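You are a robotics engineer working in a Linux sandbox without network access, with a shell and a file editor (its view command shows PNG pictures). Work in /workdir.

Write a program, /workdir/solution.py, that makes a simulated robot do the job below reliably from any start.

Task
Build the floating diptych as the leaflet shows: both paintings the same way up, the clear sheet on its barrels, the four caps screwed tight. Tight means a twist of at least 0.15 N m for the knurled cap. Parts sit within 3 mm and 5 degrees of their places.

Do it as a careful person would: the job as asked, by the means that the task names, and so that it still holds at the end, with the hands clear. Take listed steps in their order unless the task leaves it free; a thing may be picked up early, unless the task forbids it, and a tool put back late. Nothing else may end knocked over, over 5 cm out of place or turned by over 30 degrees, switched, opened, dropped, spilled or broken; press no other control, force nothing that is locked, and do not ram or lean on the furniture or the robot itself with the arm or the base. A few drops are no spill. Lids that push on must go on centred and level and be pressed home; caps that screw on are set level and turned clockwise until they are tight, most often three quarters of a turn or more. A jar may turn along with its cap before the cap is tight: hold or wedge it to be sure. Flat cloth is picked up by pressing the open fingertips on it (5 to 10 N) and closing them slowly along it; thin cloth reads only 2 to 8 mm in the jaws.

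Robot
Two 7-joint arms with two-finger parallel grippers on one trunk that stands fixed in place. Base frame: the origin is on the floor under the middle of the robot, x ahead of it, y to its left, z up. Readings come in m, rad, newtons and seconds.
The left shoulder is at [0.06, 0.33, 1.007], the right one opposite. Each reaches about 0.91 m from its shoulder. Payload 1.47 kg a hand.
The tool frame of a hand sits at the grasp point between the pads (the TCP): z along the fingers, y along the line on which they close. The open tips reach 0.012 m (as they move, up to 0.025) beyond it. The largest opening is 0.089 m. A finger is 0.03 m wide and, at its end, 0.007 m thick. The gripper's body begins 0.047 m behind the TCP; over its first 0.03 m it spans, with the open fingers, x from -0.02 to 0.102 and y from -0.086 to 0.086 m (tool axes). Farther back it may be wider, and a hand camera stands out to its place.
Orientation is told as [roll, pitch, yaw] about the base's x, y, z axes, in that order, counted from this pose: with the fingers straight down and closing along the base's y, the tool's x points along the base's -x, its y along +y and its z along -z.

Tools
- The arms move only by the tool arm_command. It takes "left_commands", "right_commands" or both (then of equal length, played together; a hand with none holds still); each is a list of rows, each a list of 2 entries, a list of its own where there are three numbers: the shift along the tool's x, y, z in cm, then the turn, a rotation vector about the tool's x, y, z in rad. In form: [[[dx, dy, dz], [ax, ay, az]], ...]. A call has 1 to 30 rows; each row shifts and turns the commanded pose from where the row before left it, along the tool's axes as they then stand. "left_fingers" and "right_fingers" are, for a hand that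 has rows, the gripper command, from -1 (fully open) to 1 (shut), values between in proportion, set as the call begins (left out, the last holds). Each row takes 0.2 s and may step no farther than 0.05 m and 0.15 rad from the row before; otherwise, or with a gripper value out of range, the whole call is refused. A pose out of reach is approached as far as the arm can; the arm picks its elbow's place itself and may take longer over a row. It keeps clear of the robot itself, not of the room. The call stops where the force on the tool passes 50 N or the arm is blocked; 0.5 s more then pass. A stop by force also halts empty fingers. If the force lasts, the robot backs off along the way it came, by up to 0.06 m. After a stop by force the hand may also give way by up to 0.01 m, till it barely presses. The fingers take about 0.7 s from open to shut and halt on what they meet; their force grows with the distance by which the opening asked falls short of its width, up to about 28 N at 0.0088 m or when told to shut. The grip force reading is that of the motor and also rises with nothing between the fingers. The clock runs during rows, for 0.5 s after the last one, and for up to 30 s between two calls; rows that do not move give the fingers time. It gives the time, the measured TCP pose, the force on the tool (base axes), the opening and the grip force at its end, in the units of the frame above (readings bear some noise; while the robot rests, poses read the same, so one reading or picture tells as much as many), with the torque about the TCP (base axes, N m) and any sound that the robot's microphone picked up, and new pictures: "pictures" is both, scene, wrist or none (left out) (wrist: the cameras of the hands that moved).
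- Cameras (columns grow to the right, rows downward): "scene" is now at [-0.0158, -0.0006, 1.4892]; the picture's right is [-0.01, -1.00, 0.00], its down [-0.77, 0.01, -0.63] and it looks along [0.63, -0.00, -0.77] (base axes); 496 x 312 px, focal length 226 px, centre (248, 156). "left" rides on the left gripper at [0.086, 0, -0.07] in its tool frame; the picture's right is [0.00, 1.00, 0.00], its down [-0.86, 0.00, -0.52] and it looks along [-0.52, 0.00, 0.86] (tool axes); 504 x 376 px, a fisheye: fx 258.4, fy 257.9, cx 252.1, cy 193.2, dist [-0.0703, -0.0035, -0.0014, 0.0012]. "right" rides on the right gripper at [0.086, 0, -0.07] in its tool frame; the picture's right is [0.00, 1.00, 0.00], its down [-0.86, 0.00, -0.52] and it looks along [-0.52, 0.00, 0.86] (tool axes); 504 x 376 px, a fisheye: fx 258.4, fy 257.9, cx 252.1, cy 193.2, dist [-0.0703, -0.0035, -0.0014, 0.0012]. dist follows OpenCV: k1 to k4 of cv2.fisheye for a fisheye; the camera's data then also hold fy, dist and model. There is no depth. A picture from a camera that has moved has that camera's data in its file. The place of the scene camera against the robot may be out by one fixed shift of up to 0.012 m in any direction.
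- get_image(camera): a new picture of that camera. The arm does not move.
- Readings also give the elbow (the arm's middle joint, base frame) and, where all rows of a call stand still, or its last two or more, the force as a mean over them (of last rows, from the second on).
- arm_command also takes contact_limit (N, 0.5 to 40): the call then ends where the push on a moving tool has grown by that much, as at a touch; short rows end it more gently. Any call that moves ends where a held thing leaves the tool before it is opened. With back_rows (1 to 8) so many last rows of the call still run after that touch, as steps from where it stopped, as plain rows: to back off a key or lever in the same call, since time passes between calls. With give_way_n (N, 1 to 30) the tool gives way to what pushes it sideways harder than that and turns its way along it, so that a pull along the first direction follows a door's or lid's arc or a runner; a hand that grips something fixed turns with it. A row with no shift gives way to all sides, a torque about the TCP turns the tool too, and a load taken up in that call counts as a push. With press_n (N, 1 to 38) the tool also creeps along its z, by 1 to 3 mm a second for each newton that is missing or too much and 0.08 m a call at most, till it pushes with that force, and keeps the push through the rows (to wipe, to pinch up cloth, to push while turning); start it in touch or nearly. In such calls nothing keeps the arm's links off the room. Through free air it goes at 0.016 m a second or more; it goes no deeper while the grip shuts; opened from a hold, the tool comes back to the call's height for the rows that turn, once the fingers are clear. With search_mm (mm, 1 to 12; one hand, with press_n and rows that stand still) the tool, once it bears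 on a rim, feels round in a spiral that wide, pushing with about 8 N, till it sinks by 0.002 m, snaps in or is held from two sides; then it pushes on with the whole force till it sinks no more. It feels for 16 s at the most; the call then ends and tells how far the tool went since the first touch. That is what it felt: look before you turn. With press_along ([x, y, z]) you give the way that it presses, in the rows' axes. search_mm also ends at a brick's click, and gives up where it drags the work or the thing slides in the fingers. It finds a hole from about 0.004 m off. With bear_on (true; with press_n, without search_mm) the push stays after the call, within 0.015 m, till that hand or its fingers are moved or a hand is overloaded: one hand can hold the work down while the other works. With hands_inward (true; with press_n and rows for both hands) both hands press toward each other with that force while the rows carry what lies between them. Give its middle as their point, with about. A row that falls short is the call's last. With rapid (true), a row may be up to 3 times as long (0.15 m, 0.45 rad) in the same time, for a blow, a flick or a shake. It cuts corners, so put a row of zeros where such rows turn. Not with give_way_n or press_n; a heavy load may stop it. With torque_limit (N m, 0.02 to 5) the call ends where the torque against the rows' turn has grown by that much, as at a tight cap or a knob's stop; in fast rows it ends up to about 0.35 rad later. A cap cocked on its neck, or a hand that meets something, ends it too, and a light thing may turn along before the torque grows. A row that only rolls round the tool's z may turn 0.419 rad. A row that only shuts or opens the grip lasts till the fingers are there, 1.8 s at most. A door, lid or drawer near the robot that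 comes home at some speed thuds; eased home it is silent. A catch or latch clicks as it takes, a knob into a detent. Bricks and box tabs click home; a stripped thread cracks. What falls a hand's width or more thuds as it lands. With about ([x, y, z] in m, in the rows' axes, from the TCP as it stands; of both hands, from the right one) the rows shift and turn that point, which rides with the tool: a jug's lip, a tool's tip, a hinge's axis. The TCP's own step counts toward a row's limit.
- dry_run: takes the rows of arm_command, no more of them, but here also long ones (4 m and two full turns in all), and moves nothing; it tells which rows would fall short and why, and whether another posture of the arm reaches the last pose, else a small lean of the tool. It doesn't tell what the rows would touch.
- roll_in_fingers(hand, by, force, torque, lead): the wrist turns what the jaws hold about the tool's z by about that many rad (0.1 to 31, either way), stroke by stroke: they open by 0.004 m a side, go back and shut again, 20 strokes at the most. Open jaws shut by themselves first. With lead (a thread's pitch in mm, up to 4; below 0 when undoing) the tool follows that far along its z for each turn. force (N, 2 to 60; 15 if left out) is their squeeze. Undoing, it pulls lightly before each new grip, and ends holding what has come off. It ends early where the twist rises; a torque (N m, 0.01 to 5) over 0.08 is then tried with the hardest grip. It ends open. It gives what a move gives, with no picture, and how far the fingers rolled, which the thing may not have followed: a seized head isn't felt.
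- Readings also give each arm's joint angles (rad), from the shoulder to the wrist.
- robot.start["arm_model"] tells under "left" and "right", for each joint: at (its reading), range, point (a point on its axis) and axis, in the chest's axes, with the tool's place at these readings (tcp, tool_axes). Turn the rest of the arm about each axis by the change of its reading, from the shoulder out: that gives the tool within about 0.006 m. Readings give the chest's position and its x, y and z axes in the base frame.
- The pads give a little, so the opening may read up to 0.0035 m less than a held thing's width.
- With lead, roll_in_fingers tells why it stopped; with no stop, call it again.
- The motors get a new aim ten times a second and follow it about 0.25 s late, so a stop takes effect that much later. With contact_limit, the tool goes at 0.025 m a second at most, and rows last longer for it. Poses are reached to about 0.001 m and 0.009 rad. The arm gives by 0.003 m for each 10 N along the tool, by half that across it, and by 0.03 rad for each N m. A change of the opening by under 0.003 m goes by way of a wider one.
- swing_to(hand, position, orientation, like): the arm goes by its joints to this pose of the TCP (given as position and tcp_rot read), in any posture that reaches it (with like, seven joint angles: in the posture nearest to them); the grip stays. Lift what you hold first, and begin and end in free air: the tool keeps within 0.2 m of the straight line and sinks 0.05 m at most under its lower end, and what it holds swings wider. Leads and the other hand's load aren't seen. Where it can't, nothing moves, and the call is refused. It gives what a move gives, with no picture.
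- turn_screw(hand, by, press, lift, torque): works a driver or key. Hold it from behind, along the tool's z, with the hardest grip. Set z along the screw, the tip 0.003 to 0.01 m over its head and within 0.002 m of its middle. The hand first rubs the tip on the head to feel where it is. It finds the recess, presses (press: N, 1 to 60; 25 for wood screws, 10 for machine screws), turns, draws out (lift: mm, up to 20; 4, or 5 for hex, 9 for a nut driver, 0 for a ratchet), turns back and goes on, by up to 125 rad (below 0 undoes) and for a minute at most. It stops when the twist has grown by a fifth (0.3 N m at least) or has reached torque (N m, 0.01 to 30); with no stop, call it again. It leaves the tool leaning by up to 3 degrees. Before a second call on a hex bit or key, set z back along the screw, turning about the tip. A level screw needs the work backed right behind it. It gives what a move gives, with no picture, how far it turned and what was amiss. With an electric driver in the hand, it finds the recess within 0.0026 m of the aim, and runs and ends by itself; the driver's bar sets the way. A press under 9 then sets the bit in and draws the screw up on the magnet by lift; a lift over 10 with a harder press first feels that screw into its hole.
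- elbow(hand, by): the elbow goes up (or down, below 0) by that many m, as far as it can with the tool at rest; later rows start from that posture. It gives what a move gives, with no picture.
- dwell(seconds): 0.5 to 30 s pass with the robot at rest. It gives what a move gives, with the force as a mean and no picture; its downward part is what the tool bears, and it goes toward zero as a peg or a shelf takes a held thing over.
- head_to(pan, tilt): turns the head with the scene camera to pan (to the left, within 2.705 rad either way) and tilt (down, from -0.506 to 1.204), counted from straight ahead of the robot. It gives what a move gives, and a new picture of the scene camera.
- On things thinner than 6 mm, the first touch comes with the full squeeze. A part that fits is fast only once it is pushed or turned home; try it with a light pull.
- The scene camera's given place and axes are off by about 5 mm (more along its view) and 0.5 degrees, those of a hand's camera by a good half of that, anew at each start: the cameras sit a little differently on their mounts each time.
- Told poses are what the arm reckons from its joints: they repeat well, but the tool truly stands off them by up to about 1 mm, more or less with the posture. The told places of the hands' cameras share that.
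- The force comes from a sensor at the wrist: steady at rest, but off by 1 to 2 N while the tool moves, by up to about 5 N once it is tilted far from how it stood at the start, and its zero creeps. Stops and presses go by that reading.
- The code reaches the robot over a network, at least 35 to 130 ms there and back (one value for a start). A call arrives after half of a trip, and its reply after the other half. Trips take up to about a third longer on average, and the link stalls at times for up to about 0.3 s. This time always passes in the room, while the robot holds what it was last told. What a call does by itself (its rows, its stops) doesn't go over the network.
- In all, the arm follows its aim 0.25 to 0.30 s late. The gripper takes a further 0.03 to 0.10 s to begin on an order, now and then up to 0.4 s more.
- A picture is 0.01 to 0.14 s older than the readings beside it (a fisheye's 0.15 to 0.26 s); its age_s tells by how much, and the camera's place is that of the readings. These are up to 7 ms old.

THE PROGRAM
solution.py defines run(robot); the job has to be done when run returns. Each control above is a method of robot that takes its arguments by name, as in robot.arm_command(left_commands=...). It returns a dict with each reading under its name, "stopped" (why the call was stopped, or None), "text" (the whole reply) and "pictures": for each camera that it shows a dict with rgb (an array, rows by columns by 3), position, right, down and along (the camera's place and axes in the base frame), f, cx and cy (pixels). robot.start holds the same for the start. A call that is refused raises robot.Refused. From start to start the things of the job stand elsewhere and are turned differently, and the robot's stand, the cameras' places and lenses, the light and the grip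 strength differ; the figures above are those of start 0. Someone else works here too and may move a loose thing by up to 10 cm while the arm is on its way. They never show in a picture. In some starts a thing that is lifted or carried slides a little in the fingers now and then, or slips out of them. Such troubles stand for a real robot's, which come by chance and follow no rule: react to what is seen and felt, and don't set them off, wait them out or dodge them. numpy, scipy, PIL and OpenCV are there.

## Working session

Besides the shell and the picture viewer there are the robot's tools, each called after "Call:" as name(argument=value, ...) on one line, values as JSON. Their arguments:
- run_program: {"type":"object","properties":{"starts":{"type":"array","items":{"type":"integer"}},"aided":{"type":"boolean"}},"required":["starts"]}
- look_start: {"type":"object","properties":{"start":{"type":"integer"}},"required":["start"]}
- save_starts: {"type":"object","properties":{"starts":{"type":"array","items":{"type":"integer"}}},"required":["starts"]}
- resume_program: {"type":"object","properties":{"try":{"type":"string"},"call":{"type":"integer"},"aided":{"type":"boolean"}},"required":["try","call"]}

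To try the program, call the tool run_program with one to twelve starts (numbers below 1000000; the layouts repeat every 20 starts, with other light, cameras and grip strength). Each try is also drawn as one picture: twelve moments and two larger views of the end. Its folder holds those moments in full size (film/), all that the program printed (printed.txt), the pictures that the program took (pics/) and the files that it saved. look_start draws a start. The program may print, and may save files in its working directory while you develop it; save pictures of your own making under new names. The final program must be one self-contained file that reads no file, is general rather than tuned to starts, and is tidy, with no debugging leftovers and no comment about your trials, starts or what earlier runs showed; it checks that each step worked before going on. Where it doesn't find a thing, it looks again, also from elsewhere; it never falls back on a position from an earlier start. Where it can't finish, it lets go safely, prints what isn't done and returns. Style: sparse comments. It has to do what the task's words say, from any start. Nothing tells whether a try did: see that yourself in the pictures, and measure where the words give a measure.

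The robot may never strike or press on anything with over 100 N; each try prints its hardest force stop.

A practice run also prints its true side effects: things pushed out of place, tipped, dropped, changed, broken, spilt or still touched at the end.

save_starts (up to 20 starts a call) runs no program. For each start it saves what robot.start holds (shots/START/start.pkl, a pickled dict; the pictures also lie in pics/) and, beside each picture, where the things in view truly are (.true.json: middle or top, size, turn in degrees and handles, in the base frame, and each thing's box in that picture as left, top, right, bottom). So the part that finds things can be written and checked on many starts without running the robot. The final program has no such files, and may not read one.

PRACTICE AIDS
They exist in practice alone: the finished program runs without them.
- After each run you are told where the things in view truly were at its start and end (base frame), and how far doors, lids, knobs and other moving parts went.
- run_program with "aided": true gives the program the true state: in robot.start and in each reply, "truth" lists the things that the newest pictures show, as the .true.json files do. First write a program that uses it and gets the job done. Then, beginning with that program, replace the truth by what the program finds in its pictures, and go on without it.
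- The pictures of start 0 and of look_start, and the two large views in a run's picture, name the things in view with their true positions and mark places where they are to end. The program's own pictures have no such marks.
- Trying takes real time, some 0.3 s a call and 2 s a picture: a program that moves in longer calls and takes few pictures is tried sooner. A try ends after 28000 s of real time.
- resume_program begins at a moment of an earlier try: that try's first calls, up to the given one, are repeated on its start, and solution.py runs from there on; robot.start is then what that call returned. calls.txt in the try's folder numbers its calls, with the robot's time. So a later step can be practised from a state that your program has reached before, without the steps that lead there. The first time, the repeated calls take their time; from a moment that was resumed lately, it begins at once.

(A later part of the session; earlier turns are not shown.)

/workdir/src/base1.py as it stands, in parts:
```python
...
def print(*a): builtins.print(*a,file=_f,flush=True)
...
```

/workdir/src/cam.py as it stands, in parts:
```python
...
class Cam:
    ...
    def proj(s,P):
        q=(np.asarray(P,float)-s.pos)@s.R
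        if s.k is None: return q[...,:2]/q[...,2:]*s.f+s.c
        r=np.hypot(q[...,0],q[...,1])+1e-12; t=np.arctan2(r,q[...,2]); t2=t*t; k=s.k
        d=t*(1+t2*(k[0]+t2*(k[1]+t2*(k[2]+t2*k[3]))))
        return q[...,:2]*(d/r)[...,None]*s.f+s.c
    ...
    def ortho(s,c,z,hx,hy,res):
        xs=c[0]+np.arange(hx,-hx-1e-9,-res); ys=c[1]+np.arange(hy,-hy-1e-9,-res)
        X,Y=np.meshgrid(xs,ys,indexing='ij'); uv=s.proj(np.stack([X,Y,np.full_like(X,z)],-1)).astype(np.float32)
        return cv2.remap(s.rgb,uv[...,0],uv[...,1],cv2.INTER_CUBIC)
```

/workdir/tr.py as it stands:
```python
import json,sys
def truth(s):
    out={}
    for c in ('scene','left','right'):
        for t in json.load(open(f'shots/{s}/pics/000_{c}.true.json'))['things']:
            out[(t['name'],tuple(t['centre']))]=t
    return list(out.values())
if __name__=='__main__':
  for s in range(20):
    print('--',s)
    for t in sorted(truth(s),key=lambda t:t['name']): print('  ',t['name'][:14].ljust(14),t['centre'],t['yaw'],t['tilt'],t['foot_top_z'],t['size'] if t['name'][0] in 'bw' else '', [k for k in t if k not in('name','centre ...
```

Call:
run_program(starts=[0,2,3,5,8,9,10,12,13,15,17,19], aided=true)

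```text
start 0: the program ran to its end; ended at 73 s after 50 calls; force stops 0; side effects: none; picture: runs/008_start0/film.png
truly, at the start (base frame, m): summer painting middle [0.487, 0.153, 0.756], turned -51.0 degrees; evening painting middle [0.675, -0.17, 0.756], turned -90.0 degrees; clear cover sheet middle [0.625, 0.32, 0.796], turned -90.0 degrees; spacer barrel middle [0.713, -0.491, 0.751], turned 164.0 degrees; spacer barrel middle [0.463, -0.055, 0.76], turned 145.0 degrees; spacer barrel middle [0.794, -0.33, 0.749], turned 93.0 degrees; spacer barrel middle [0.696, -0.325, 0.76], turned -179.0 degrees; knurled cap middle [0.497, -0.113, 0.756], turned -62.0 degrees; knurled cap middle [0.433, -0.22, 0.753], turned -61.0 degrees; knurled cap middle [0.497, -0.464, 0.747], turned 152.0 degrees; knurled cap middle [0.777, -0.256, 0.753], turned -141.0 degrees; blue work board middle [0.605, 0.02, 0.767], turned -90.0 degrees; walnut plaque middle [0.635, 0.02, 0.774], turned -90.0 degrees
truly, at the end (base frame, m): summer painting middle [0.487, 0.153, 0.756], turned -51.0 degrees; evening painting middle [0.675, -0.17, 0.756], turned -90.0 degrees; clear cover sheet middle [0.625, 0.32, 0.796], turned -90.0 degrees; spacer barrel middle [0.463, -0.055, 0.76], turned 145.0 degrees; spacer barrel middle [0.794, -0.33, 0.749], turned 93.0 degrees; spacer barrel middle [0.696, -0.325, 0.76], turned -179.0 degrees; knurled cap middle [0.497, -0.113, 0.756], turned -62.0 degrees; knurled cap middle [0.433, -0.22, 0.753], turned -61.0 degrees; knurled cap middle [0.497, -0.464, 0.747], turned 152.0 degrees; knurled cap middle [0.777, -0.256, 0.753], turned -141.0 degrees; walnut plaque middle [0.635, 0.02, 0.774], turned -90.0 degrees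; blue work board middle [0.605, 0.02, 0.767], turned -90.0 degrees; diptych leaflet middle [0.914, 0.008, 0.873], turned -96.0 degrees

start 2: the program ran to its end; ended at 71 s after 50 calls; force stops 0; side effects: none; picture: runs/008_start2/film.png
truly, at the start (base frame, m): summer painting middle [0.474, -0.213, 0.756], turned -5.0 degrees; evening painting middle [0.751, -0.274, 0.753], turned -151.0 degrees; clear cover sheet middle [0.575, 0.32, 0.796], turned -90.0 degrees; spacer barrel middle [0.396, -0.326, 0.76], turned 96.0 degrees; spacer barrel middle [0.416, 0.001, 0.76], turned -155.0 degrees; spacer barrel middle [0.473, -0.046, 0.76], turned 137.0 degrees; spacer barrel middle [0.504, -0.358, 0.76], turned 64.0 degrees; knurled cap middle [0.665, -0.178, 0.756], turned -40.0 degrees; knurled cap middle [0.665, -0.416, 0.756], turned 62.0 degrees; knurled cap middle [0.672, -0.284, 0.756], turned 84.0 degrees; knurled cap middle [0.541, -0.401, 0.756], turned 145.0 degrees; walnut plaque middle [0.585, 0.02, 0.774], turned -90.0 degrees; blue work board middle [0.555, 0.02, 0.767], turned -90.0 degrees
truly, at the end (base frame, m): summer painting middle [0.474, -0.213, 0.756], turned -5.0 degrees; evening painting middle [0.751, -0.274, 0.753], turned -151.0 degrees; clear cover sheet middle [0.575, 0.32, 0.796], turned -90.0 degrees; spacer barrel middle [0.396, -0.326, 0.76], turned 96.0 degrees; spacer barrel middle [0.416, 0.001, 0.76], turned -155.0 degrees; spacer barrel middle [0.473, -0.046, 0.76], turned 137.0 degrees; spacer barrel middle [0.504, -0.358, 0.76], turned 64.0 degrees; knurled cap middle [0.665, -0.178, 0.756], turned -40.0 degrees; knurled cap middle [0.665, -0.416, 0.756], turned 62.0 degrees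; knurled cap middle [0.672, -0.284, 0.756], turned 84.0 degrees; knurled cap middle [0.541, -0.401, 0.756], turned 145.0 degrees; walnut plaque middle [0.585, 0.02, 0.774], turned -90.0 degrees; blue work board middle [0.555, 0.02, 0.767], turned -90.0 degrees; diptych leaflet middle [0.868, 0.071, 0.873], turned -86.0 degrees

start 3: the program ran to its end; ended at 67 s after 50 calls; force stops 0; side effects: none; picture: runs/008_start3/film.png
truly, at the start (base frame, m): summer painting middle [0.406, -0.201, 0.756], turned 139.0 degrees; evening painting middle [0.334, -0.008, 0.756], turned -131.0 degrees; clear cover sheet middle [0.475, 0.32, 0.796], turned -90.0 degrees; spacer barrel middle [0.439, -0.437, 0.749], turned -170.0 degrees; spacer barrel middle [0.295, -0.331, 0.76], turned -171.0 degrees; spacer barrel middle [0.301, -0.133, 0.76], turned -118.0 degrees; spacer barrel middle [0.526, -0.286, 0.76], turned 137.0 degrees; knurled cap middle [0.557, -0.226, 0.756], turned -15.0 degrees; knurled cap middle [0.282, -0.175, 0.752], turned -165.0 degrees; knurled cap middle [0.338, -0.427, 0.753], turned -76.0 degrees; knurled cap middle [0.309, -0.282, 0.756], turned 46.0 degrees; walnut plaque middle [0.485, 0.02, 0.774], turned -90.0 degrees; blue work board middle [0.455, 0.02, 0.767], turned -90.0 degrees; diptych leaflet middle [0.74, 0.144, 0.873], turned -93.0 degrees
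truly, at the end (base frame, m): summer painting middle [0.406, -0.201, 0.756], turned 139.0 degrees; evening painting middle [0.334, -0.008, 0.756], turned -131.0 degrees; clear cover sheet middle [0.475, 0.32, 0.796], turned -90.0 degrees; spacer barrel middle [0.439, -0.437, 0.749], turned -170.0 degrees; spacer barrel middle [0.295, -0.331, 0.76], turned -171.0 degrees; spacer barrel middle [0.301, -0.133, 0.76], turned -118.0 degrees; spacer barrel middle [0.526, -0.286, 0.76], turned 137.0 degrees; knurled cap middle [0.557, -0.226, 0.756], turned -15.0 degrees; knurled cap middle [0.282, -0.175, 0.752], turned -165.0 degrees; knurled cap middle [0.338, -0.427, 0.753], turned -76.0 degrees; knurled cap middle [0.309, -0.282, 0.756], turned 46.0 degrees; walnut plaque middle [0.485, 0.02, 0.774], turned -90.0 degrees; blue work board middle [0.455, 0.02, 0.767], turned -90.0 degrees; diptych leaflet middle [0.74, 0.144, 0.873], turned -93.0 degrees

start 5: the program ran to its end; ended at 65 s after 50 calls; force stops 0; side effects: none; picture: runs/008_start5/film.png
truly, at the start (base frame, m): summer painting middle [0.242, -0.101, 0.756], turned -12.0 degrees; evening painting middle [0.395, -0.072, 0.756], turned 123.0 degrees; clear cover sheet middle [0.425, 0.42, 0.796], turned -90.0 degrees; spacer barrel middle [0.556, -0.207, 0.76], turned -95.0 degrees; spacer barrel middle [0.319, 0.139, 0.76], turned -91.0 degrees; spacer barrel middle [0.355, -0.364, 0.751], turned -95.0 degrees; spacer barrel middle [0.346, -0.213, 0.76], turned -66.0 degrees; knurled cap middle [0.44, -0.15, 0.756], turned -71.0 degrees; knurled cap middle [0.488, -0.297, 0.756], turned 86.0 degrees; knurled cap middle [0.233, -0.314, 0.753], turned -153.0 degrees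; knurled cap middle [0.305, -0.115, 0.756], turned -168.0 degrees; walnut plaque middle [0.435, 0.12, 0.774], turned -90.0 degrees; blue work board middle [0.405, 0.12, 0.767], turned -90.0 degrees; diptych leaflet middle [0.687, 0.079, 0.873], turned -91.0 degrees
truly, at the end (base frame, m): summer painting middle [0.242, -0.101, 0.756], turned -12.0 degrees; evening painting middle [0.395, -0.072, 0.756], turned 123.0 degrees; clear cover sheet middle [0.425, 0.42, 0.796], turned -90.0 degrees; spacer barrel middle [0.556, -0.207, 0.76], turned -95.0 degrees; spacer barrel middle [0.319, 0.139, 0.76], turned -91.0 degrees; spacer barrel middle [0.355, -0.364, 0.751], turned -95.0 degrees; spacer barrel middle [0.346, -0.213, 0.76], turned -66.0 degrees; knurled cap middle [0.44, -0.15, 0.756], turned -71.0 degrees; knurled cap middle [0.488, -0.297, 0.756], turned 86.0 degrees; knurled cap middle [0.233, -0.314, 0.753], turned -153.0 degrees; knurled cap middle [0.305, -0.115, 0.756], turned -168.0 degrees; walnut plaque middle [0.435, 0.12, 0.774], turned -90.0 degrees; blue work board middle [0.405, 0.12, 0.767], turned -90.0 degrees; diptych leaflet middle [0.687, 0.079, 0.873], turned -91.0 degrees

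start 8: the program ran to its end; ended at 68 s after 50 calls; force stops 0; side effects: none; picture: runs/008_start8/film.png
truly, at the start (base frame, m): summer painting middle [0.353, -0.147, 0.756], turned 47.0 degrees; evening painting middle [0.593, -0.332, 0.754], turned 56.0 degrees; clear cover sheet middle [0.425, 0.37, 0.796], turned -90.0 degrees; spacer barrel middle [0.444, -0.091, 0.76], turned 142.0 degrees; spacer barrel middle [0.716, -0.158, 0.751], turned -72.0 degrees; spacer barrel middle [0.55, -0.126, 0.76], turned 128.0 degrees; spacer barrel middle [0.548, -0.252, 0.76], turned 142.0 degrees; knurled cap middle [0.473, -0.259, 0.756], turned 170.0 degrees; knurled cap middle [0.365, -0.356, 0.756], turned 66.0 degrees; knurled cap middle [0.247, -0.285, 0.756], turned 64.0 degrees; knurled cap middle [0.436, -0.402, 0.747], turned -18.0 degrees; walnut plaque middle [0.435, 0.07, 0.774], turned -90.0 degrees; blue work board middle [0.405, 0.07, 0.767], turned -90.0 degrees; diptych leaflet middle [0.676, 0.125, 0.873], turned -90.0 degrees
truly, at the end (base frame, m): summer painting middle [0.353, -0.147, 0.756], turned 47.0 degrees; evening painting middle [0.593, -0.332, 0.754], turned 56.0 degrees; clear cover sheet middle [0.425, 0.37, 0.796], turned -90.0 degrees; spacer barrel middle [0.444, -0.091, 0.76], turned 142.0 degrees; spacer barrel middle [0.55, -0.126, 0.76], turned 128.0 degrees; spacer barrel middle [0.548, -0.252, 0.76], turned 142.0 degrees; knurled cap middle [0.473, -0.259, 0.756], turned 170.0 degrees; knurled cap middle [0.365, -0.356, 0.756], turned 66.0 degrees; knurled cap middle [0.247, -0.285, 0.756], turned 64.0 degrees; knurled cap middle [0.436, -0.402, 0.747], turned -18.0 degrees; walnut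 plaque middle [0.435, 0.07, 0.774], turned -90.0 degrees; blue work board middle [0.405, 0.07, 0.767], turned -90.0 degrees; diptych leaflet middle [0.686, 0.123, 0.873], turned -87.0 degrees

start 9: the program ran to its end; ended at 76 s after 50 calls; force stops 0; side effects: none; picture: runs/008_start9/film.png
truly, at the start (base frame, m): summer painting middle [0.375, -0.054, 0.756], turned -83.0 degrees; evening painting middle [0.46, -0.404, 0.756], turned 146.0 degrees; clear cover sheet middle [0.525, 0.27, 0.796], turned -90.0 degrees; spacer barrel middle [0.382, -0.119, 0.76], turned -71.0 degrees; spacer barrel middle [0.357, -0.364, 0.76], turned -7.0 degrees; spacer barrel middle [0.353, -0.451, 0.76], turned 89.0 degrees; spacer barrel middle [0.624, -0.264, 0.76], turned -158.0 degrees; knurled cap middle [0.677, -0.348, 0.753], turned -109.0 degrees; knurled cap middle [0.631, -0.479, 0.752], turned -19.0 degrees; knurled cap middle [0.36, -0.402, 0.756], turned -81.0 degrees; knurled cap middle [0.548, -0.361, 0.756], turned 28.0 degrees; walnut plaque middle [0.535, -0.03, 0.774], turned -90.0 degrees; blue work board middle [0.505, -0.03, 0.767], turned -90.0 degrees; diptych leaflet middle [0.786, -0.056, 0.873], turned -90.0 degrees
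truly, at the end (base frame, m): summer painting middle [0.375, -0.054, 0.756], turned -83.0 degrees; evening painting middle [0.46, -0.404, 0.756], turned 146.0 degrees; clear cover sheet middle [0.525, 0.27, 0.796], turned -90.0 degrees; spacer barrel middle [0.382, -0.119, 0.76], turned -71.0 degrees; spacer barrel middle [0.357, -0.364, 0.76], turned -7.0 degrees; spacer barrel middle [0.353, -0.451, 0.76], turned 89.0 degrees; spacer barrel middle [0.624, -0.264, 0.76], turned -158.0 degrees; knurled cap middle [0.631, -0.479, 0.752], turned -19.0 degrees; knurled cap middle [0.36, -0.402, 0.756], turned -81.0 degrees; knurled cap middle [0.548, -0.361, 0.756], turned 28.0 degrees; walnut plaque middle [0.535, -0.03, 0.774], turned -90.0 degrees; blue work board middle [0.505, -0.03, 0.767], turned -90.0 degrees; diptych leaflet middle [0.786, -0.056, 0.873], turned -90.0 degrees

start 10: the program ran to its end; ended at 65 s after 50 calls; force stops 0; side effects: none; picture: runs/008_start10/film.png
truly, at the start (base frame, m): summer painting middle [0.526, -0.07, 0.756], turned 18.0 degrees; evening painting middle [0.617, -0.395, 0.747], turned 77.0 degrees; clear cover sheet middle [0.575, 0.42, 0.796], turned -90.0 degrees; spacer barrel middle [0.774, -0.245, 0.751], turned 49.0 degrees; spacer barrel middle [0.516, -0.363, 0.751], turned -160.0 degrees; spacer barrel middle [0.451, -0.05, 0.76], turned 138.0 degrees; spacer barrel middle [0.82, -0.133, 0.751], turned 90.0 degrees; knurled cap middle [0.444, -0.371, 0.747], turned 70.0 degrees; knurled cap middle [0.555, -0.272, 0.756], turned -117.0 degrees; knurled cap middle [0.393, -0.214, 0.756], turned 40.0 degrees; knurled cap middle [0.409, -0.101, 0.756], turned -162.0 degrees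; blue work board middle [0.555, 0.12, 0.767], turned -90.0 degrees; walnut plaque middle [0.585, 0.12, 0.774], turned -90.0 degrees
truly, at the end (base frame, m): summer painting middle [0.526, -0.07, 0.756], turned 18.0 degrees; evening painting middle [0.617, -0.395, 0.747], turned 77.0 degrees; clear cover sheet middle [0.575, 0.42, 0.796], turned -90.0 degrees; spacer barrel middle [0.774, -0.245, 0.751], turned 49.0 degrees; spacer barrel middle [0.516, -0.363, 0.751], turned -160.0 degrees; spacer barrel middle [0.451, -0.05, 0.76], turned 138.0 degrees; knurled cap middle [0.444, -0.371, 0.747], turned 70.0 degrees; knurled cap middle [0.555, -0.272, 0.756], turned -117.0 degrees; knurled cap middle [0.393, -0.214, 0.756], turned 40.0 degrees; knurled cap middle [0.409, -0.101, 0.756], turned -162.0 degrees; walnut plaque middle [0.585, 0.12, 0.774], turned -90.0 degrees; blue work board middle [0.555, 0.12, 0.767], turned -90.0 degrees; diptych leaflet middle [0.866, 0.135, 0.873], turned -81.0 degrees

start 12: the program ran to its end; ended at 64 s after 50 calls; force stops 0; side effects: none; picture: runs/008_start12/film.png
truly, at the start (base frame, m): summer painting middle [0.436, -0.06, 0.756], turned 104.0 degrees; evening painting middle [0.393, 0.052, 0.756], turned -165.0 degrees; clear cover sheet middle [0.575, 0.42, 0.796], turned -90.0 degrees; spacer barrel middle [0.414, -0.362, 0.751], turned -40.0 degrees; spacer barrel middle [0.534, -0.332, 0.749], turned -1.0 degrees; spacer barrel middle [0.625, -0.317, 0.76], turned 59.0 degrees; spacer barrel middle [0.635, -0.197, 0.76], turned -56.0 degrees; knurled cap middle [0.513, -0.148, 0.756], turned 111.0 degrees; knurled cap middle [0.673, -0.31, 0.756], turned -171.0 degrees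; knurled cap middle [0.593, -0.201, 0.756], turned 97.0 degrees; knurled cap middle [0.364, -0.128, 0.747], turned -19.0 degrees; blue work board middle [0.555, 0.12, 0.767], turned -90.0 degrees; walnut plaque middle [0.585, 0.12, 0.774], turned -90.0 degrees
truly, at the end (base frame, m): summer painting middle [0.436, -0.06, 0.756], turned 104.0 degrees; evening painting middle [0.393, 0.052, 0.756], turned -165.0 degrees; clear cover sheet middle [0.575, 0.42, 0.796], turned -90.0 degrees; spacer barrel middle [0.414, -0.362, 0.751], turned -40.0 degrees; spacer barrel middle [0.534, -0.332, 0.749], turned -1.0 degrees; spacer barrel middle [0.625, -0.317, 0.76], turned 59.0 degrees; spacer barrel middle [0.635, -0.197, 0.76], turned -56.0 degrees; knurled cap middle [0.513, -0.148, 0.756], turned 111.0 degrees; knurled cap middle [0.673, -0.31, 0.756], turned -171.0 degrees; knurled cap middle [0.593, -0.201, 0.756], turned 97.0 degrees; knurled cap middle [0.364, -0.128, 0.747], turned -19.0 degrees; walnut plaque middle [0.585, 0.12, 0.774], turned -90.0 degrees; blue work board middle [0.555, 0.12, 0.767], turned -90.0 degrees; diptych leaflet middle [0.857, 0.044, 0.873], turned -94.0 degrees

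start 13: the program ran to its end; ended at 74 s after 51 calls; force stops 0; side effects: none; picture: runs/008_start13/film.png
truly, at the start (base frame, m): summer painting middle [0.696, -0.257, 0.753], turned -99.0 degrees; evening painting middle [0.411, -0.445, 0.752], turned 91.0 degrees; clear cover sheet middle [0.525, 0.32, 0.796], turned -90.0 degrees; spacer barrel middle [0.643, -0.346, 0.76], turned 58.0 degrees; spacer barrel middle [0.418, 0.026, 0.76], turned 17.0 degrees; spacer barrel middle [0.63, -0.463, 0.751], turned 134.0 degrees; spacer barrel middle [0.464, -0.256, 0.76], turned -66.0 degrees; knurled cap middle [0.759, -0.335, 0.747], turned -169.0 degrees; knurled cap middle [0.37, -0.122, 0.756], turned 33.0 degrees; knurled cap middle [0.345, -0.34, 0.756], turned -60.0 degrees; knurled cap middle [0.81, -0.369, 0.747], turned -47.0 degrees; blue work board middle [0.505, 0.02, 0.767], turned -90.0 degrees; walnut plaque middle [0.535, 0.02, 0.774], turned -90.0 degrees; diptych leaflet middle [0.786, 0.077, 0.873], turned -89.0 degrees
truly, at the end (base frame, m): summer painting middle [0.696, -0.257, 0.753], turned -99.0 degrees; evening painting middle [0.411, -0.445, 0.752], turned 91.0 degrees; clear cover sheet middle [0.525, 0.32, 0.796], turned -90.0 degrees; spacer barrel middle [0.643, -0.346, 0.76], turned 58.0 degrees; spacer barrel middle [0.418, 0.026, 0.76], turned 17.0 degrees; spacer barrel middle [0.63, -0.463, 0.751], turned 134.0 degrees; spacer barrel middle [0.464, -0.256, 0.76], turned -66.0 degrees; knurled cap middle [0.37, -0.122, 0.756], turned 33.0 degrees; knurled cap middle [0.345, -0.34, 0.756], turned -60.0 degrees; walnut plaque middle [0.535, 0.02, 0.774], turned -90.0 degrees; blue work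 board middle [0.505, 0.02, 0.767], turned -90.0 degrees; diptych leaflet middle [0.786, 0.077, 0.873], turned -89.0 degrees

start 15: the program ran to its end; ended at 71 s after 50 calls; force stops 0; side effects: none; picture: runs/008_start15/film.png
truly, at the start (base frame, m): summer painting middle [0.279, -0.05, 0.756], turned 17.0 degrees; evening painting middle [0.278, 0.115, 0.756], turned -107.0 degrees; clear cover sheet middle [0.425, 0.42, 0.796], turned -90.0 degrees; spacer barrel middle [0.653, -0.131, 0.751], turned -102.0 degrees; spacer barrel middle [0.212, -0.186, 0.751], turned 116.0 degrees; spacer barrel middle [0.545, 0.009, 0.76], turned 154.0 degrees; spacer barrel middle [0.312, 0.033, 0.76], turned 110.0 degrees; knurled cap middle [0.559, -0.315, 0.756], turned 113.0 degrees; knurled cap middle [0.28, -0.303, 0.756], turned -13.0 degrees; knurled cap middle [0.383, -0.314, 0.756], turned -112.0 degrees; knurled cap middle [0.451, -0.079, 0.756], turned 124.0 degrees; walnut plaque middle [0.435, 0.12, 0.774], turned -90.0 degrees; blue work board middle [0.405, 0.12, 0.767], turned -90.0 degrees; diptych leaflet middle [0.711, 0.179, 0.873], turned -97.0 degrees
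truly, at the end (base frame, m): summer painting middle [0.279, -0.05, 0.756], turned 17.0 degrees; evening painting middle [0.278, 0.115, 0.756], turned -107.0 degrees; clear cover sheet middle [0.425, 0.42, 0.796], turned -90.0 degrees; spacer barrel middle [0.653, -0.131, 0.751], turned -102.0 degrees; spacer barrel middle [0.212, -0.186, 0.751], turned 116.0 degrees; spacer barrel middle [0.545, 0.009, 0.76], turned 154.0 degrees; spacer barrel middle [0.312, 0.033, 0.76], turned 110.0 degrees; knurled cap middle [0.559, -0.315, 0.756], turned 113.0 degrees; knurled cap middle [0.28, -0.303, 0.756], turned -13.0 degrees; knurled cap middle [0.383, -0.314, 0.756], turned -112.0 degrees; knurled cap middle [0.451, -0.079, 0.756], turned 124.0 degrees; walnut plaque middle [0.435, 0.12, 0.774], turned -90.0 degrees; blue work board middle [0.405, 0.12, 0.767], turned -90.0 degrees; diptych leaflet middle [0.711, 0.179, 0.873], turned -97.0 degrees

start 17: the program ran to its end; ended at 65 s after 50 calls; force stops 0; side effects: none; picture: runs/008_start17/film.png
truly, at the start (base frame, m): summer painting middle [0.337, -0.327, 0.756], turned 175.0 degrees; evening painting middle [0.509, -0.423, 0.756], turned 80.0 degrees; clear cover sheet middle [0.525, 0.32, 0.796], turned -90.0 degrees; spacer barrel middle [0.757, -0.344, 0.751], turned 103.0 degrees; spacer barrel middle [0.646, -0.272, 0.76], turned -29.0 degrees; spacer barrel middle [0.35, -0.149, 0.76], turned 119.0 degrees; spacer barrel middle [0.391, -0.2, 0.76], turned 157.0 degrees; knurled cap middle [0.343, -0.093, 0.756], turned -142.0 degrees; knurled cap middle [0.411, -0.114, 0.756], turned -112.0 degrees; knurled cap middle [0.602, -0.344, 0.756], turned -175.0 degrees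; knurled cap middle [0.56, -0.205, 0.756], turned 92.0 degrees; blue work board middle [0.505, 0.02, 0.767], turned -90.0 degrees; walnut plaque middle [0.535, 0.02, 0.774], turned -90.0 degrees
truly, at the end (base frame, m): summer painting middle [0.337, -0.327, 0.756], turned 175.0 degrees; evening painting middle [0.509, -0.423, 0.756], turned 80.0 degrees; clear cover sheet middle [0.525, 0.32, 0.796], turned -90.0 degrees; spacer barrel middle [0.646, -0.272, 0.76], turned -29.0 degrees; spacer barrel middle [0.35, -0.149, 0.76], turned 119.0 degrees; spacer barrel middle [0.391, -0.2, 0.76], turned 157.0 degrees; knurled cap middle [0.343, -0.093, 0.756], turned -142.0 degrees; knurled cap middle [0.411, -0.114, 0.756], turned -112.0 degrees; knurled cap middle [0.602, -0.344, 0.756], turned -175.0 degrees; knurled cap middle [0.56, -0.205, 0.756], turned 92.0 degrees; walnut plaque middle [0.535, 0.02, 0.774], turned -90.0 degrees; blue work board middle [0.505, 0.02, 0.767], turned -90.0 degrees; diptych leaflet middle [0.813, -0.037, 0.873], turned -81.0 degrees

start 19: the program ran to its end; ended at 70 s after 50 calls; force stops 0; side effects: none; picture: runs/008_start19/film.png
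truly, at the start (base frame, m): summer painting middle [0.422, -0.11, 0.756], turned 113.0 degrees; evening painting middle [0.662, -0.18, 0.756], turned -122.0 degrees; clear cover sheet middle [0.575, 0.32, 0.796], turned -90.0 degrees; spacer barrel middle [0.455, 0.017, 0.76], turned -37.0 degrees; spacer barrel middle [0.688, -0.342, 0.76], turned 175.0 degrees; spacer barrel middle [0.689, 0.031, 0.76], turned -79.0 degrees; spacer barrel middle [0.361, -0.173, 0.749], turned -96.0 degrees; knurled cap middle [0.771, -0.293, 0.747], turned -27.0 degrees; knurled cap middle [0.384, -0.229, 0.753], turned 87.0 degrees; knurled cap middle [0.57, -0.289, 0.756], turned 32.0 degrees; knurled cap middle [0.552, -0.427, 0.753], turned 25.0 degrees; blue work board middle [0.555, 0.02, 0.767], turned -90.0 degrees; walnut plaque middle [0.585, 0.02, 0.774], turned -90.0 degrees
truly, at the end (base frame, m): summer painting middle [0.422, -0.11, 0.756], turned 113.0 degrees; evening painting middle [0.662, -0.18, 0.756], turned -122.0 degrees; clear cover sheet middle [0.575, 0.32, 0.796], turned -90.0 degrees; spacer barrel middle [0.455, 0.017, 0.76], turned -37.0 degrees; spacer barrel middle [0.688, -0.342, 0.76], turned 175.0 degrees; spacer barrel middle [0.689, 0.031, 0.76], turned -79.0 degrees; spacer barrel middle [0.361, -0.173, 0.749], turned -96.0 degrees; knurled cap middle [0.384, -0.229, 0.753], turned 87.0 degrees; knurled cap middle [0.57, -0.289, 0.756], turned 32.0 degrees; knurled cap middle [0.552, -0.427, 0.753], turned 25.0 degrees; walnut plaque middle [0.585, 0.02, 0.774], turned -90.0 degrees; blue work board middle [0.555, 0.02, 0.767], turned -90.0 degrees; diptych leaflet middle [0.867, 0.016, 0.873], turned -87.0 degrees
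```

```bash
cd /workdir; for R in $(ls -d runs/* | tail -12); do echo $R $(stat -c %y $R/p_head.pkl | cut -c12-19) $(stat -c %y $R/p_cl3.pkl | cut -c12-19) $(ls $R/p_o* | wc -l); grep STOP $R/log.txt | cut -c1-200; done
```

```text
runs/008_start0 16:29:07 16:31:02 10
runs/008_start10 16:29:46 16:31:28 10
runs/008_start12 16:29:48 16:31:31 10
runs/008_start13 16:29:05 16:31:01 10
runs/008_start15 16:28:24 16:30:22 10
runs/008_start17 16:28:25 16:30:13 10
runs/008_start19 16:28:24 16:30:23 10
runs/008_start2 16:28:22 16:30:17 10
runs/008_start3 16:29:06 16:30:55 10
runs/008_start5 16:29:42 16:31:25 10
runs/008_start8 16:29:46 16:31:35 10
runs/008_start9 16:29:02 16:30:56 10
```

```bash
cd /workdir; cat > ds.py <<'E'
import pickle,glob,sys,json,numpy as np
sys.path.insert(0,'/workdir/src')
from tr import truth
STARTS=[0,2,3,5,8,9,10,12,13,15,17,19]
def load(s,n): return pickle.load(open(f'/workdir/runs/008_start{s}/p_{n}.pkl','rb'))
def plaque(s): return np.array([t for t in truth(s) if t['name']=='walnut plaque'][0]['centre'][:2])
E
python3 - <<'E'
from ds import *
for n in ['sv0','cr0','cr1','cr2','cr3']+[f'o{k}' for k in range(10)]+['sh0','sh1','cl0','cl1','cl2','cl3']:
    p,l=load(8,n); print(n,[(t['centre'],t['yaw']) for t in l['truth'] if 'leaf' in t['name']],l['right_position'],l['right_tcp_rot'],l['left_position'])
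from cam import *
from PIL import Image
ims=[]
for s in (0,10,12):
    P=plaque(s); row=[]
    for n in('sv0','sv1','sv2'):
        C=Cam(load(s,n)[0]); row.append(C.ortho((P[0]+0.03,P[1]-0.22),0.755,0.32,0.36,0.0013))
    ims.append(np.hstack(row))
Image.fromarray(np.vstack(ims)).save('v/a.png')
ims=[]
for s in STARTS:
    P=plaque(s); C=Cam(load(s,'head')[0])
    uv=C.proj([P[0]+0.25,P[1]+0.03,0.87]).astype(int)
    im=np.pad(C.rgb,((100,100),(100,100),(0,0)))[uv[1]+55:uv[1]+165,uv[0]+10:uv[0]+190]
    ims.append(cv2.resize(im,None,fx=2.5,fy=2.5,interpolation=cv2.INTER_CUBIC))
Image.fromarray(np.vstack([np.hstack(ims[i:i+4]) for i in(0,4,8)])).save('v/b.png')
E
```

```text
sv0 [] [0.3847, -0.33, 0.9807] [0.003, -0.004, 1.567] [0.3001, 0.5501, 1.0501]
cr0 [([0.676, 0.125, 0.873], -90.0)] [0.4246, 0.1014, 0.87] [0.0, 0.0, 1.864] [0.2999, 0.5504, 1.0501]
cr1 [([0.676, 0.125, 0.873], -90.0)] [0.4119, 0.0459, 0.8701] [0.002, 0.005, -2.319] [0.3001, 0.5501, 1.05]
cr2 [([0.676, 0.125, 0.873], -90.0)] [0.4015, 0.0344, 0.8773] [0.0, 0.503, -2.325] [0.3002, 0.5501, 1.05]
cr3 [([0.676, 0.125, 0.873], -90.0)] [0.4665, 0.0623, 0.8706] [-0.005, 0.002, -0.225] [0.3001, 0.5501, 1.0501]
o0 [([0.676, 0.125, 0.873], -90.0)] [0.4436, -0.0919, 0.8299] [-0.002, 0.003, -1.028] [0.3002, 0.55, 1.05]
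o1 [([0.676, 0.125, 0.873], -90.0)] [0.353, -0.1467, 0.8414] [0.002, -0.004, -1.026] [0.3002, 0.5501, 1.05]
o2 [([0.676, 0.125, 0.873], -90.0)] [0.4728, -0.2598, 0.8263] [-0.004, 0.002, -1.412] [0.3002, 0.5501, 1.05]
o3 [([0.676, 0.125, 0.873], -90.0)] [0.5482, -0.2522, 0.8306] [0.002, 0.0, -2.136] [0.3001, 0.5501, 1.0501]
o4 [] [0.5927, -0.3318, 0.84] [0.001, 0.0, -2.157] [0.3001, 0.5501, 1.0501]
o5 [] [0.4358, -0.4016, 0.8181] [0.0, 0.0, -2.216] [0.3001, 0.55, 1.05]
o6 [] [0.3651, -0.3558, 0.8271] [-0.002, -0.003, -1.914] [0.3001, 0.5501, 1.05]
o7 [] [0.2638, -0.2816, 0.8244] [0.002, -0.249, -2.908] [0.3, 0.5503, 1.05]
o8 [([0.676, 0.125, 0.873], -90.0)] [0.5502, -0.1255, 0.8306] [0.002, -0.004, 3.013] [0.2999, 0.5504, 1.0501]
o9 [([0.686, 0.123, 0.873], -87.0)] [0.7159, -0.1775, 0.8219] [0.005, 0.0, 1.557] [0.3001, 0.5501, 1.0501]
sh0 [([0.686, 0.123, 0.873], -87.0)] [0.4001, -0.3501, 0.9513] [-0.002, -0.002, -3.14] [0.3947, 0.3693, 0.91]
sh1 [([0.686, 0.123, 0.873], -87.0)] [0.4002, -0.3499, 0.9513] [-0.002, -0.002, -3.14] [0.4252, 0.4002, 0.9096]
cl0 [([0.686, 0.123, 0.873], -87.0)] [0.4001, -0.3501, 0.9513] [-0.002, -0.002, -3.14] [0.4648, 0.0837, 0.8705]
cl1 [([0.686, 0.123, 0.873], -87.0)] [0.4002, -0.3498, 0.9513] [-0.002, -0.004, -3.14] [0.4078, 0.0894, 0.8706]
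cl2 [([0.686, 0.123, 0.873], -87.0)] [0.4001, -0.3498, 0.9513] [-0.002, -0.004, -3.14] [0.3949, 0.0979, 0.8781]
cl3 [([0.686, 0.123, 0.873], -87.0)] [0.4001, -0.3499, 0.9514] [-0.002, -0.002, -3.14] [0.4321, 0.0373, 0.8705]
```

View /workdir/v/a.png

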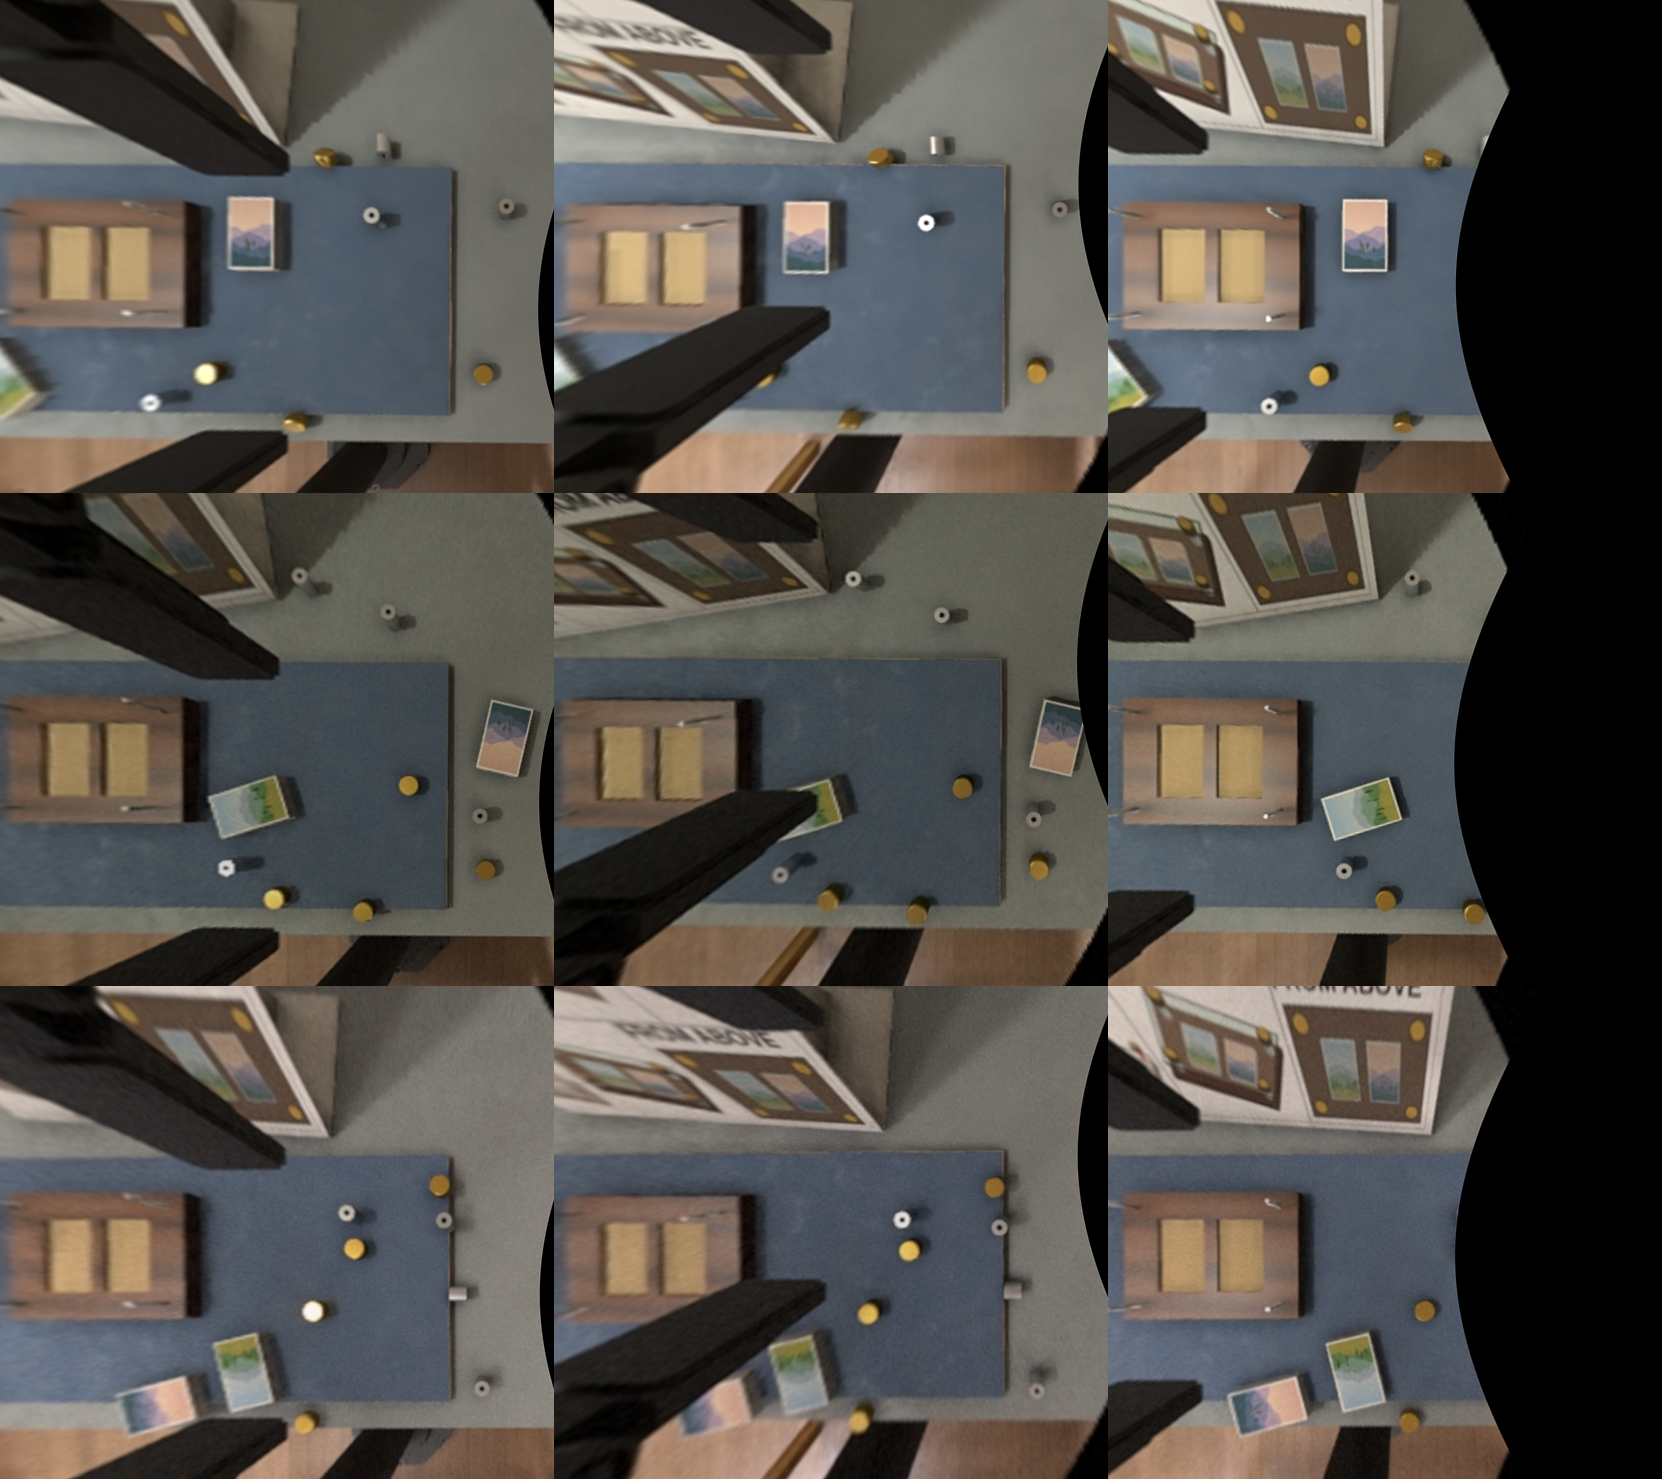

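View /workdir/v/b.png

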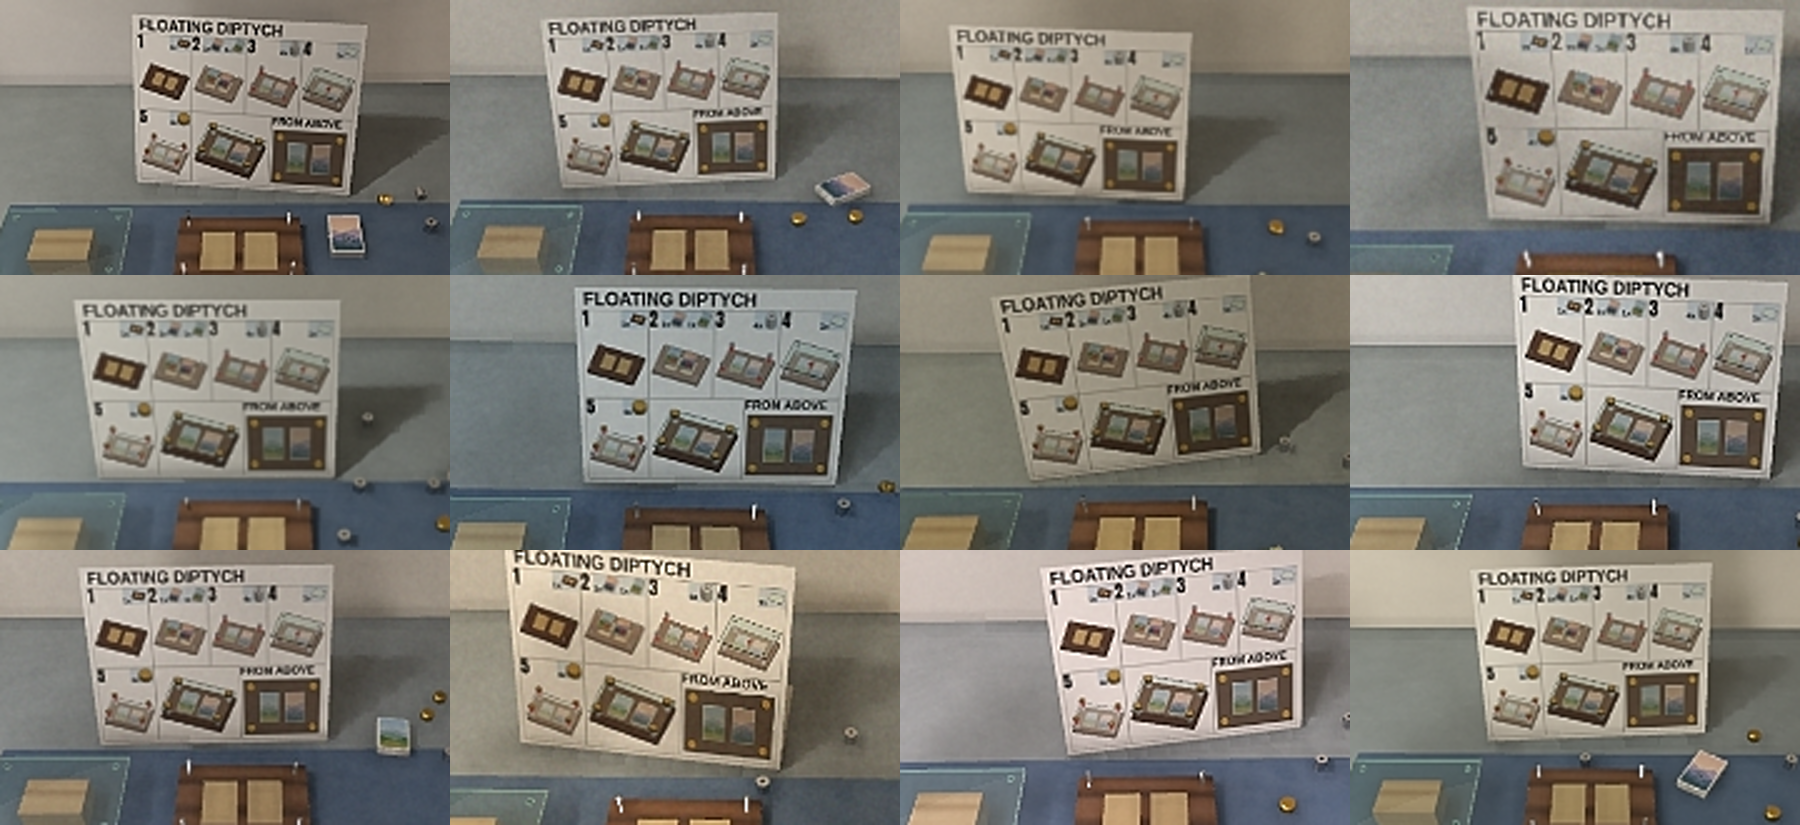

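```bash
cd /workdir; python3 - <<'E'
from ds import *
from cam import *
from PIL import Image
G={'barrel':[],'cap':[]}
for s in STARTS:
    for k in range(10):
        p,l=load(s,f'o{k}'); t=l['aim']; kind=t['name'].split()[1]
        if kind not in G: continue
        C=Cam(p); u=C.proj(t['centre']).round().astype(int)
        im=cv2.resize(p['rgb'][u[1]-38:u[1]+38,u[0]-38:u[0]+38][::-1,::-1],None,fx=2,fy=2,interpolation=cv2.INTER_CUBIC)
        cv2.putText(im,f'{s}/{k} t{t["tilt"]}',(2,12),0,0.4,(255,255,0),1); G[kind].append(im)
ims=G['barrel']+G['cap']
Image.fromarray(np.vstack([np.hstack(ims[i:i+12]) for i in range(0,96,12)])).save('v/a.png')
E
```

```text
(no output)
```

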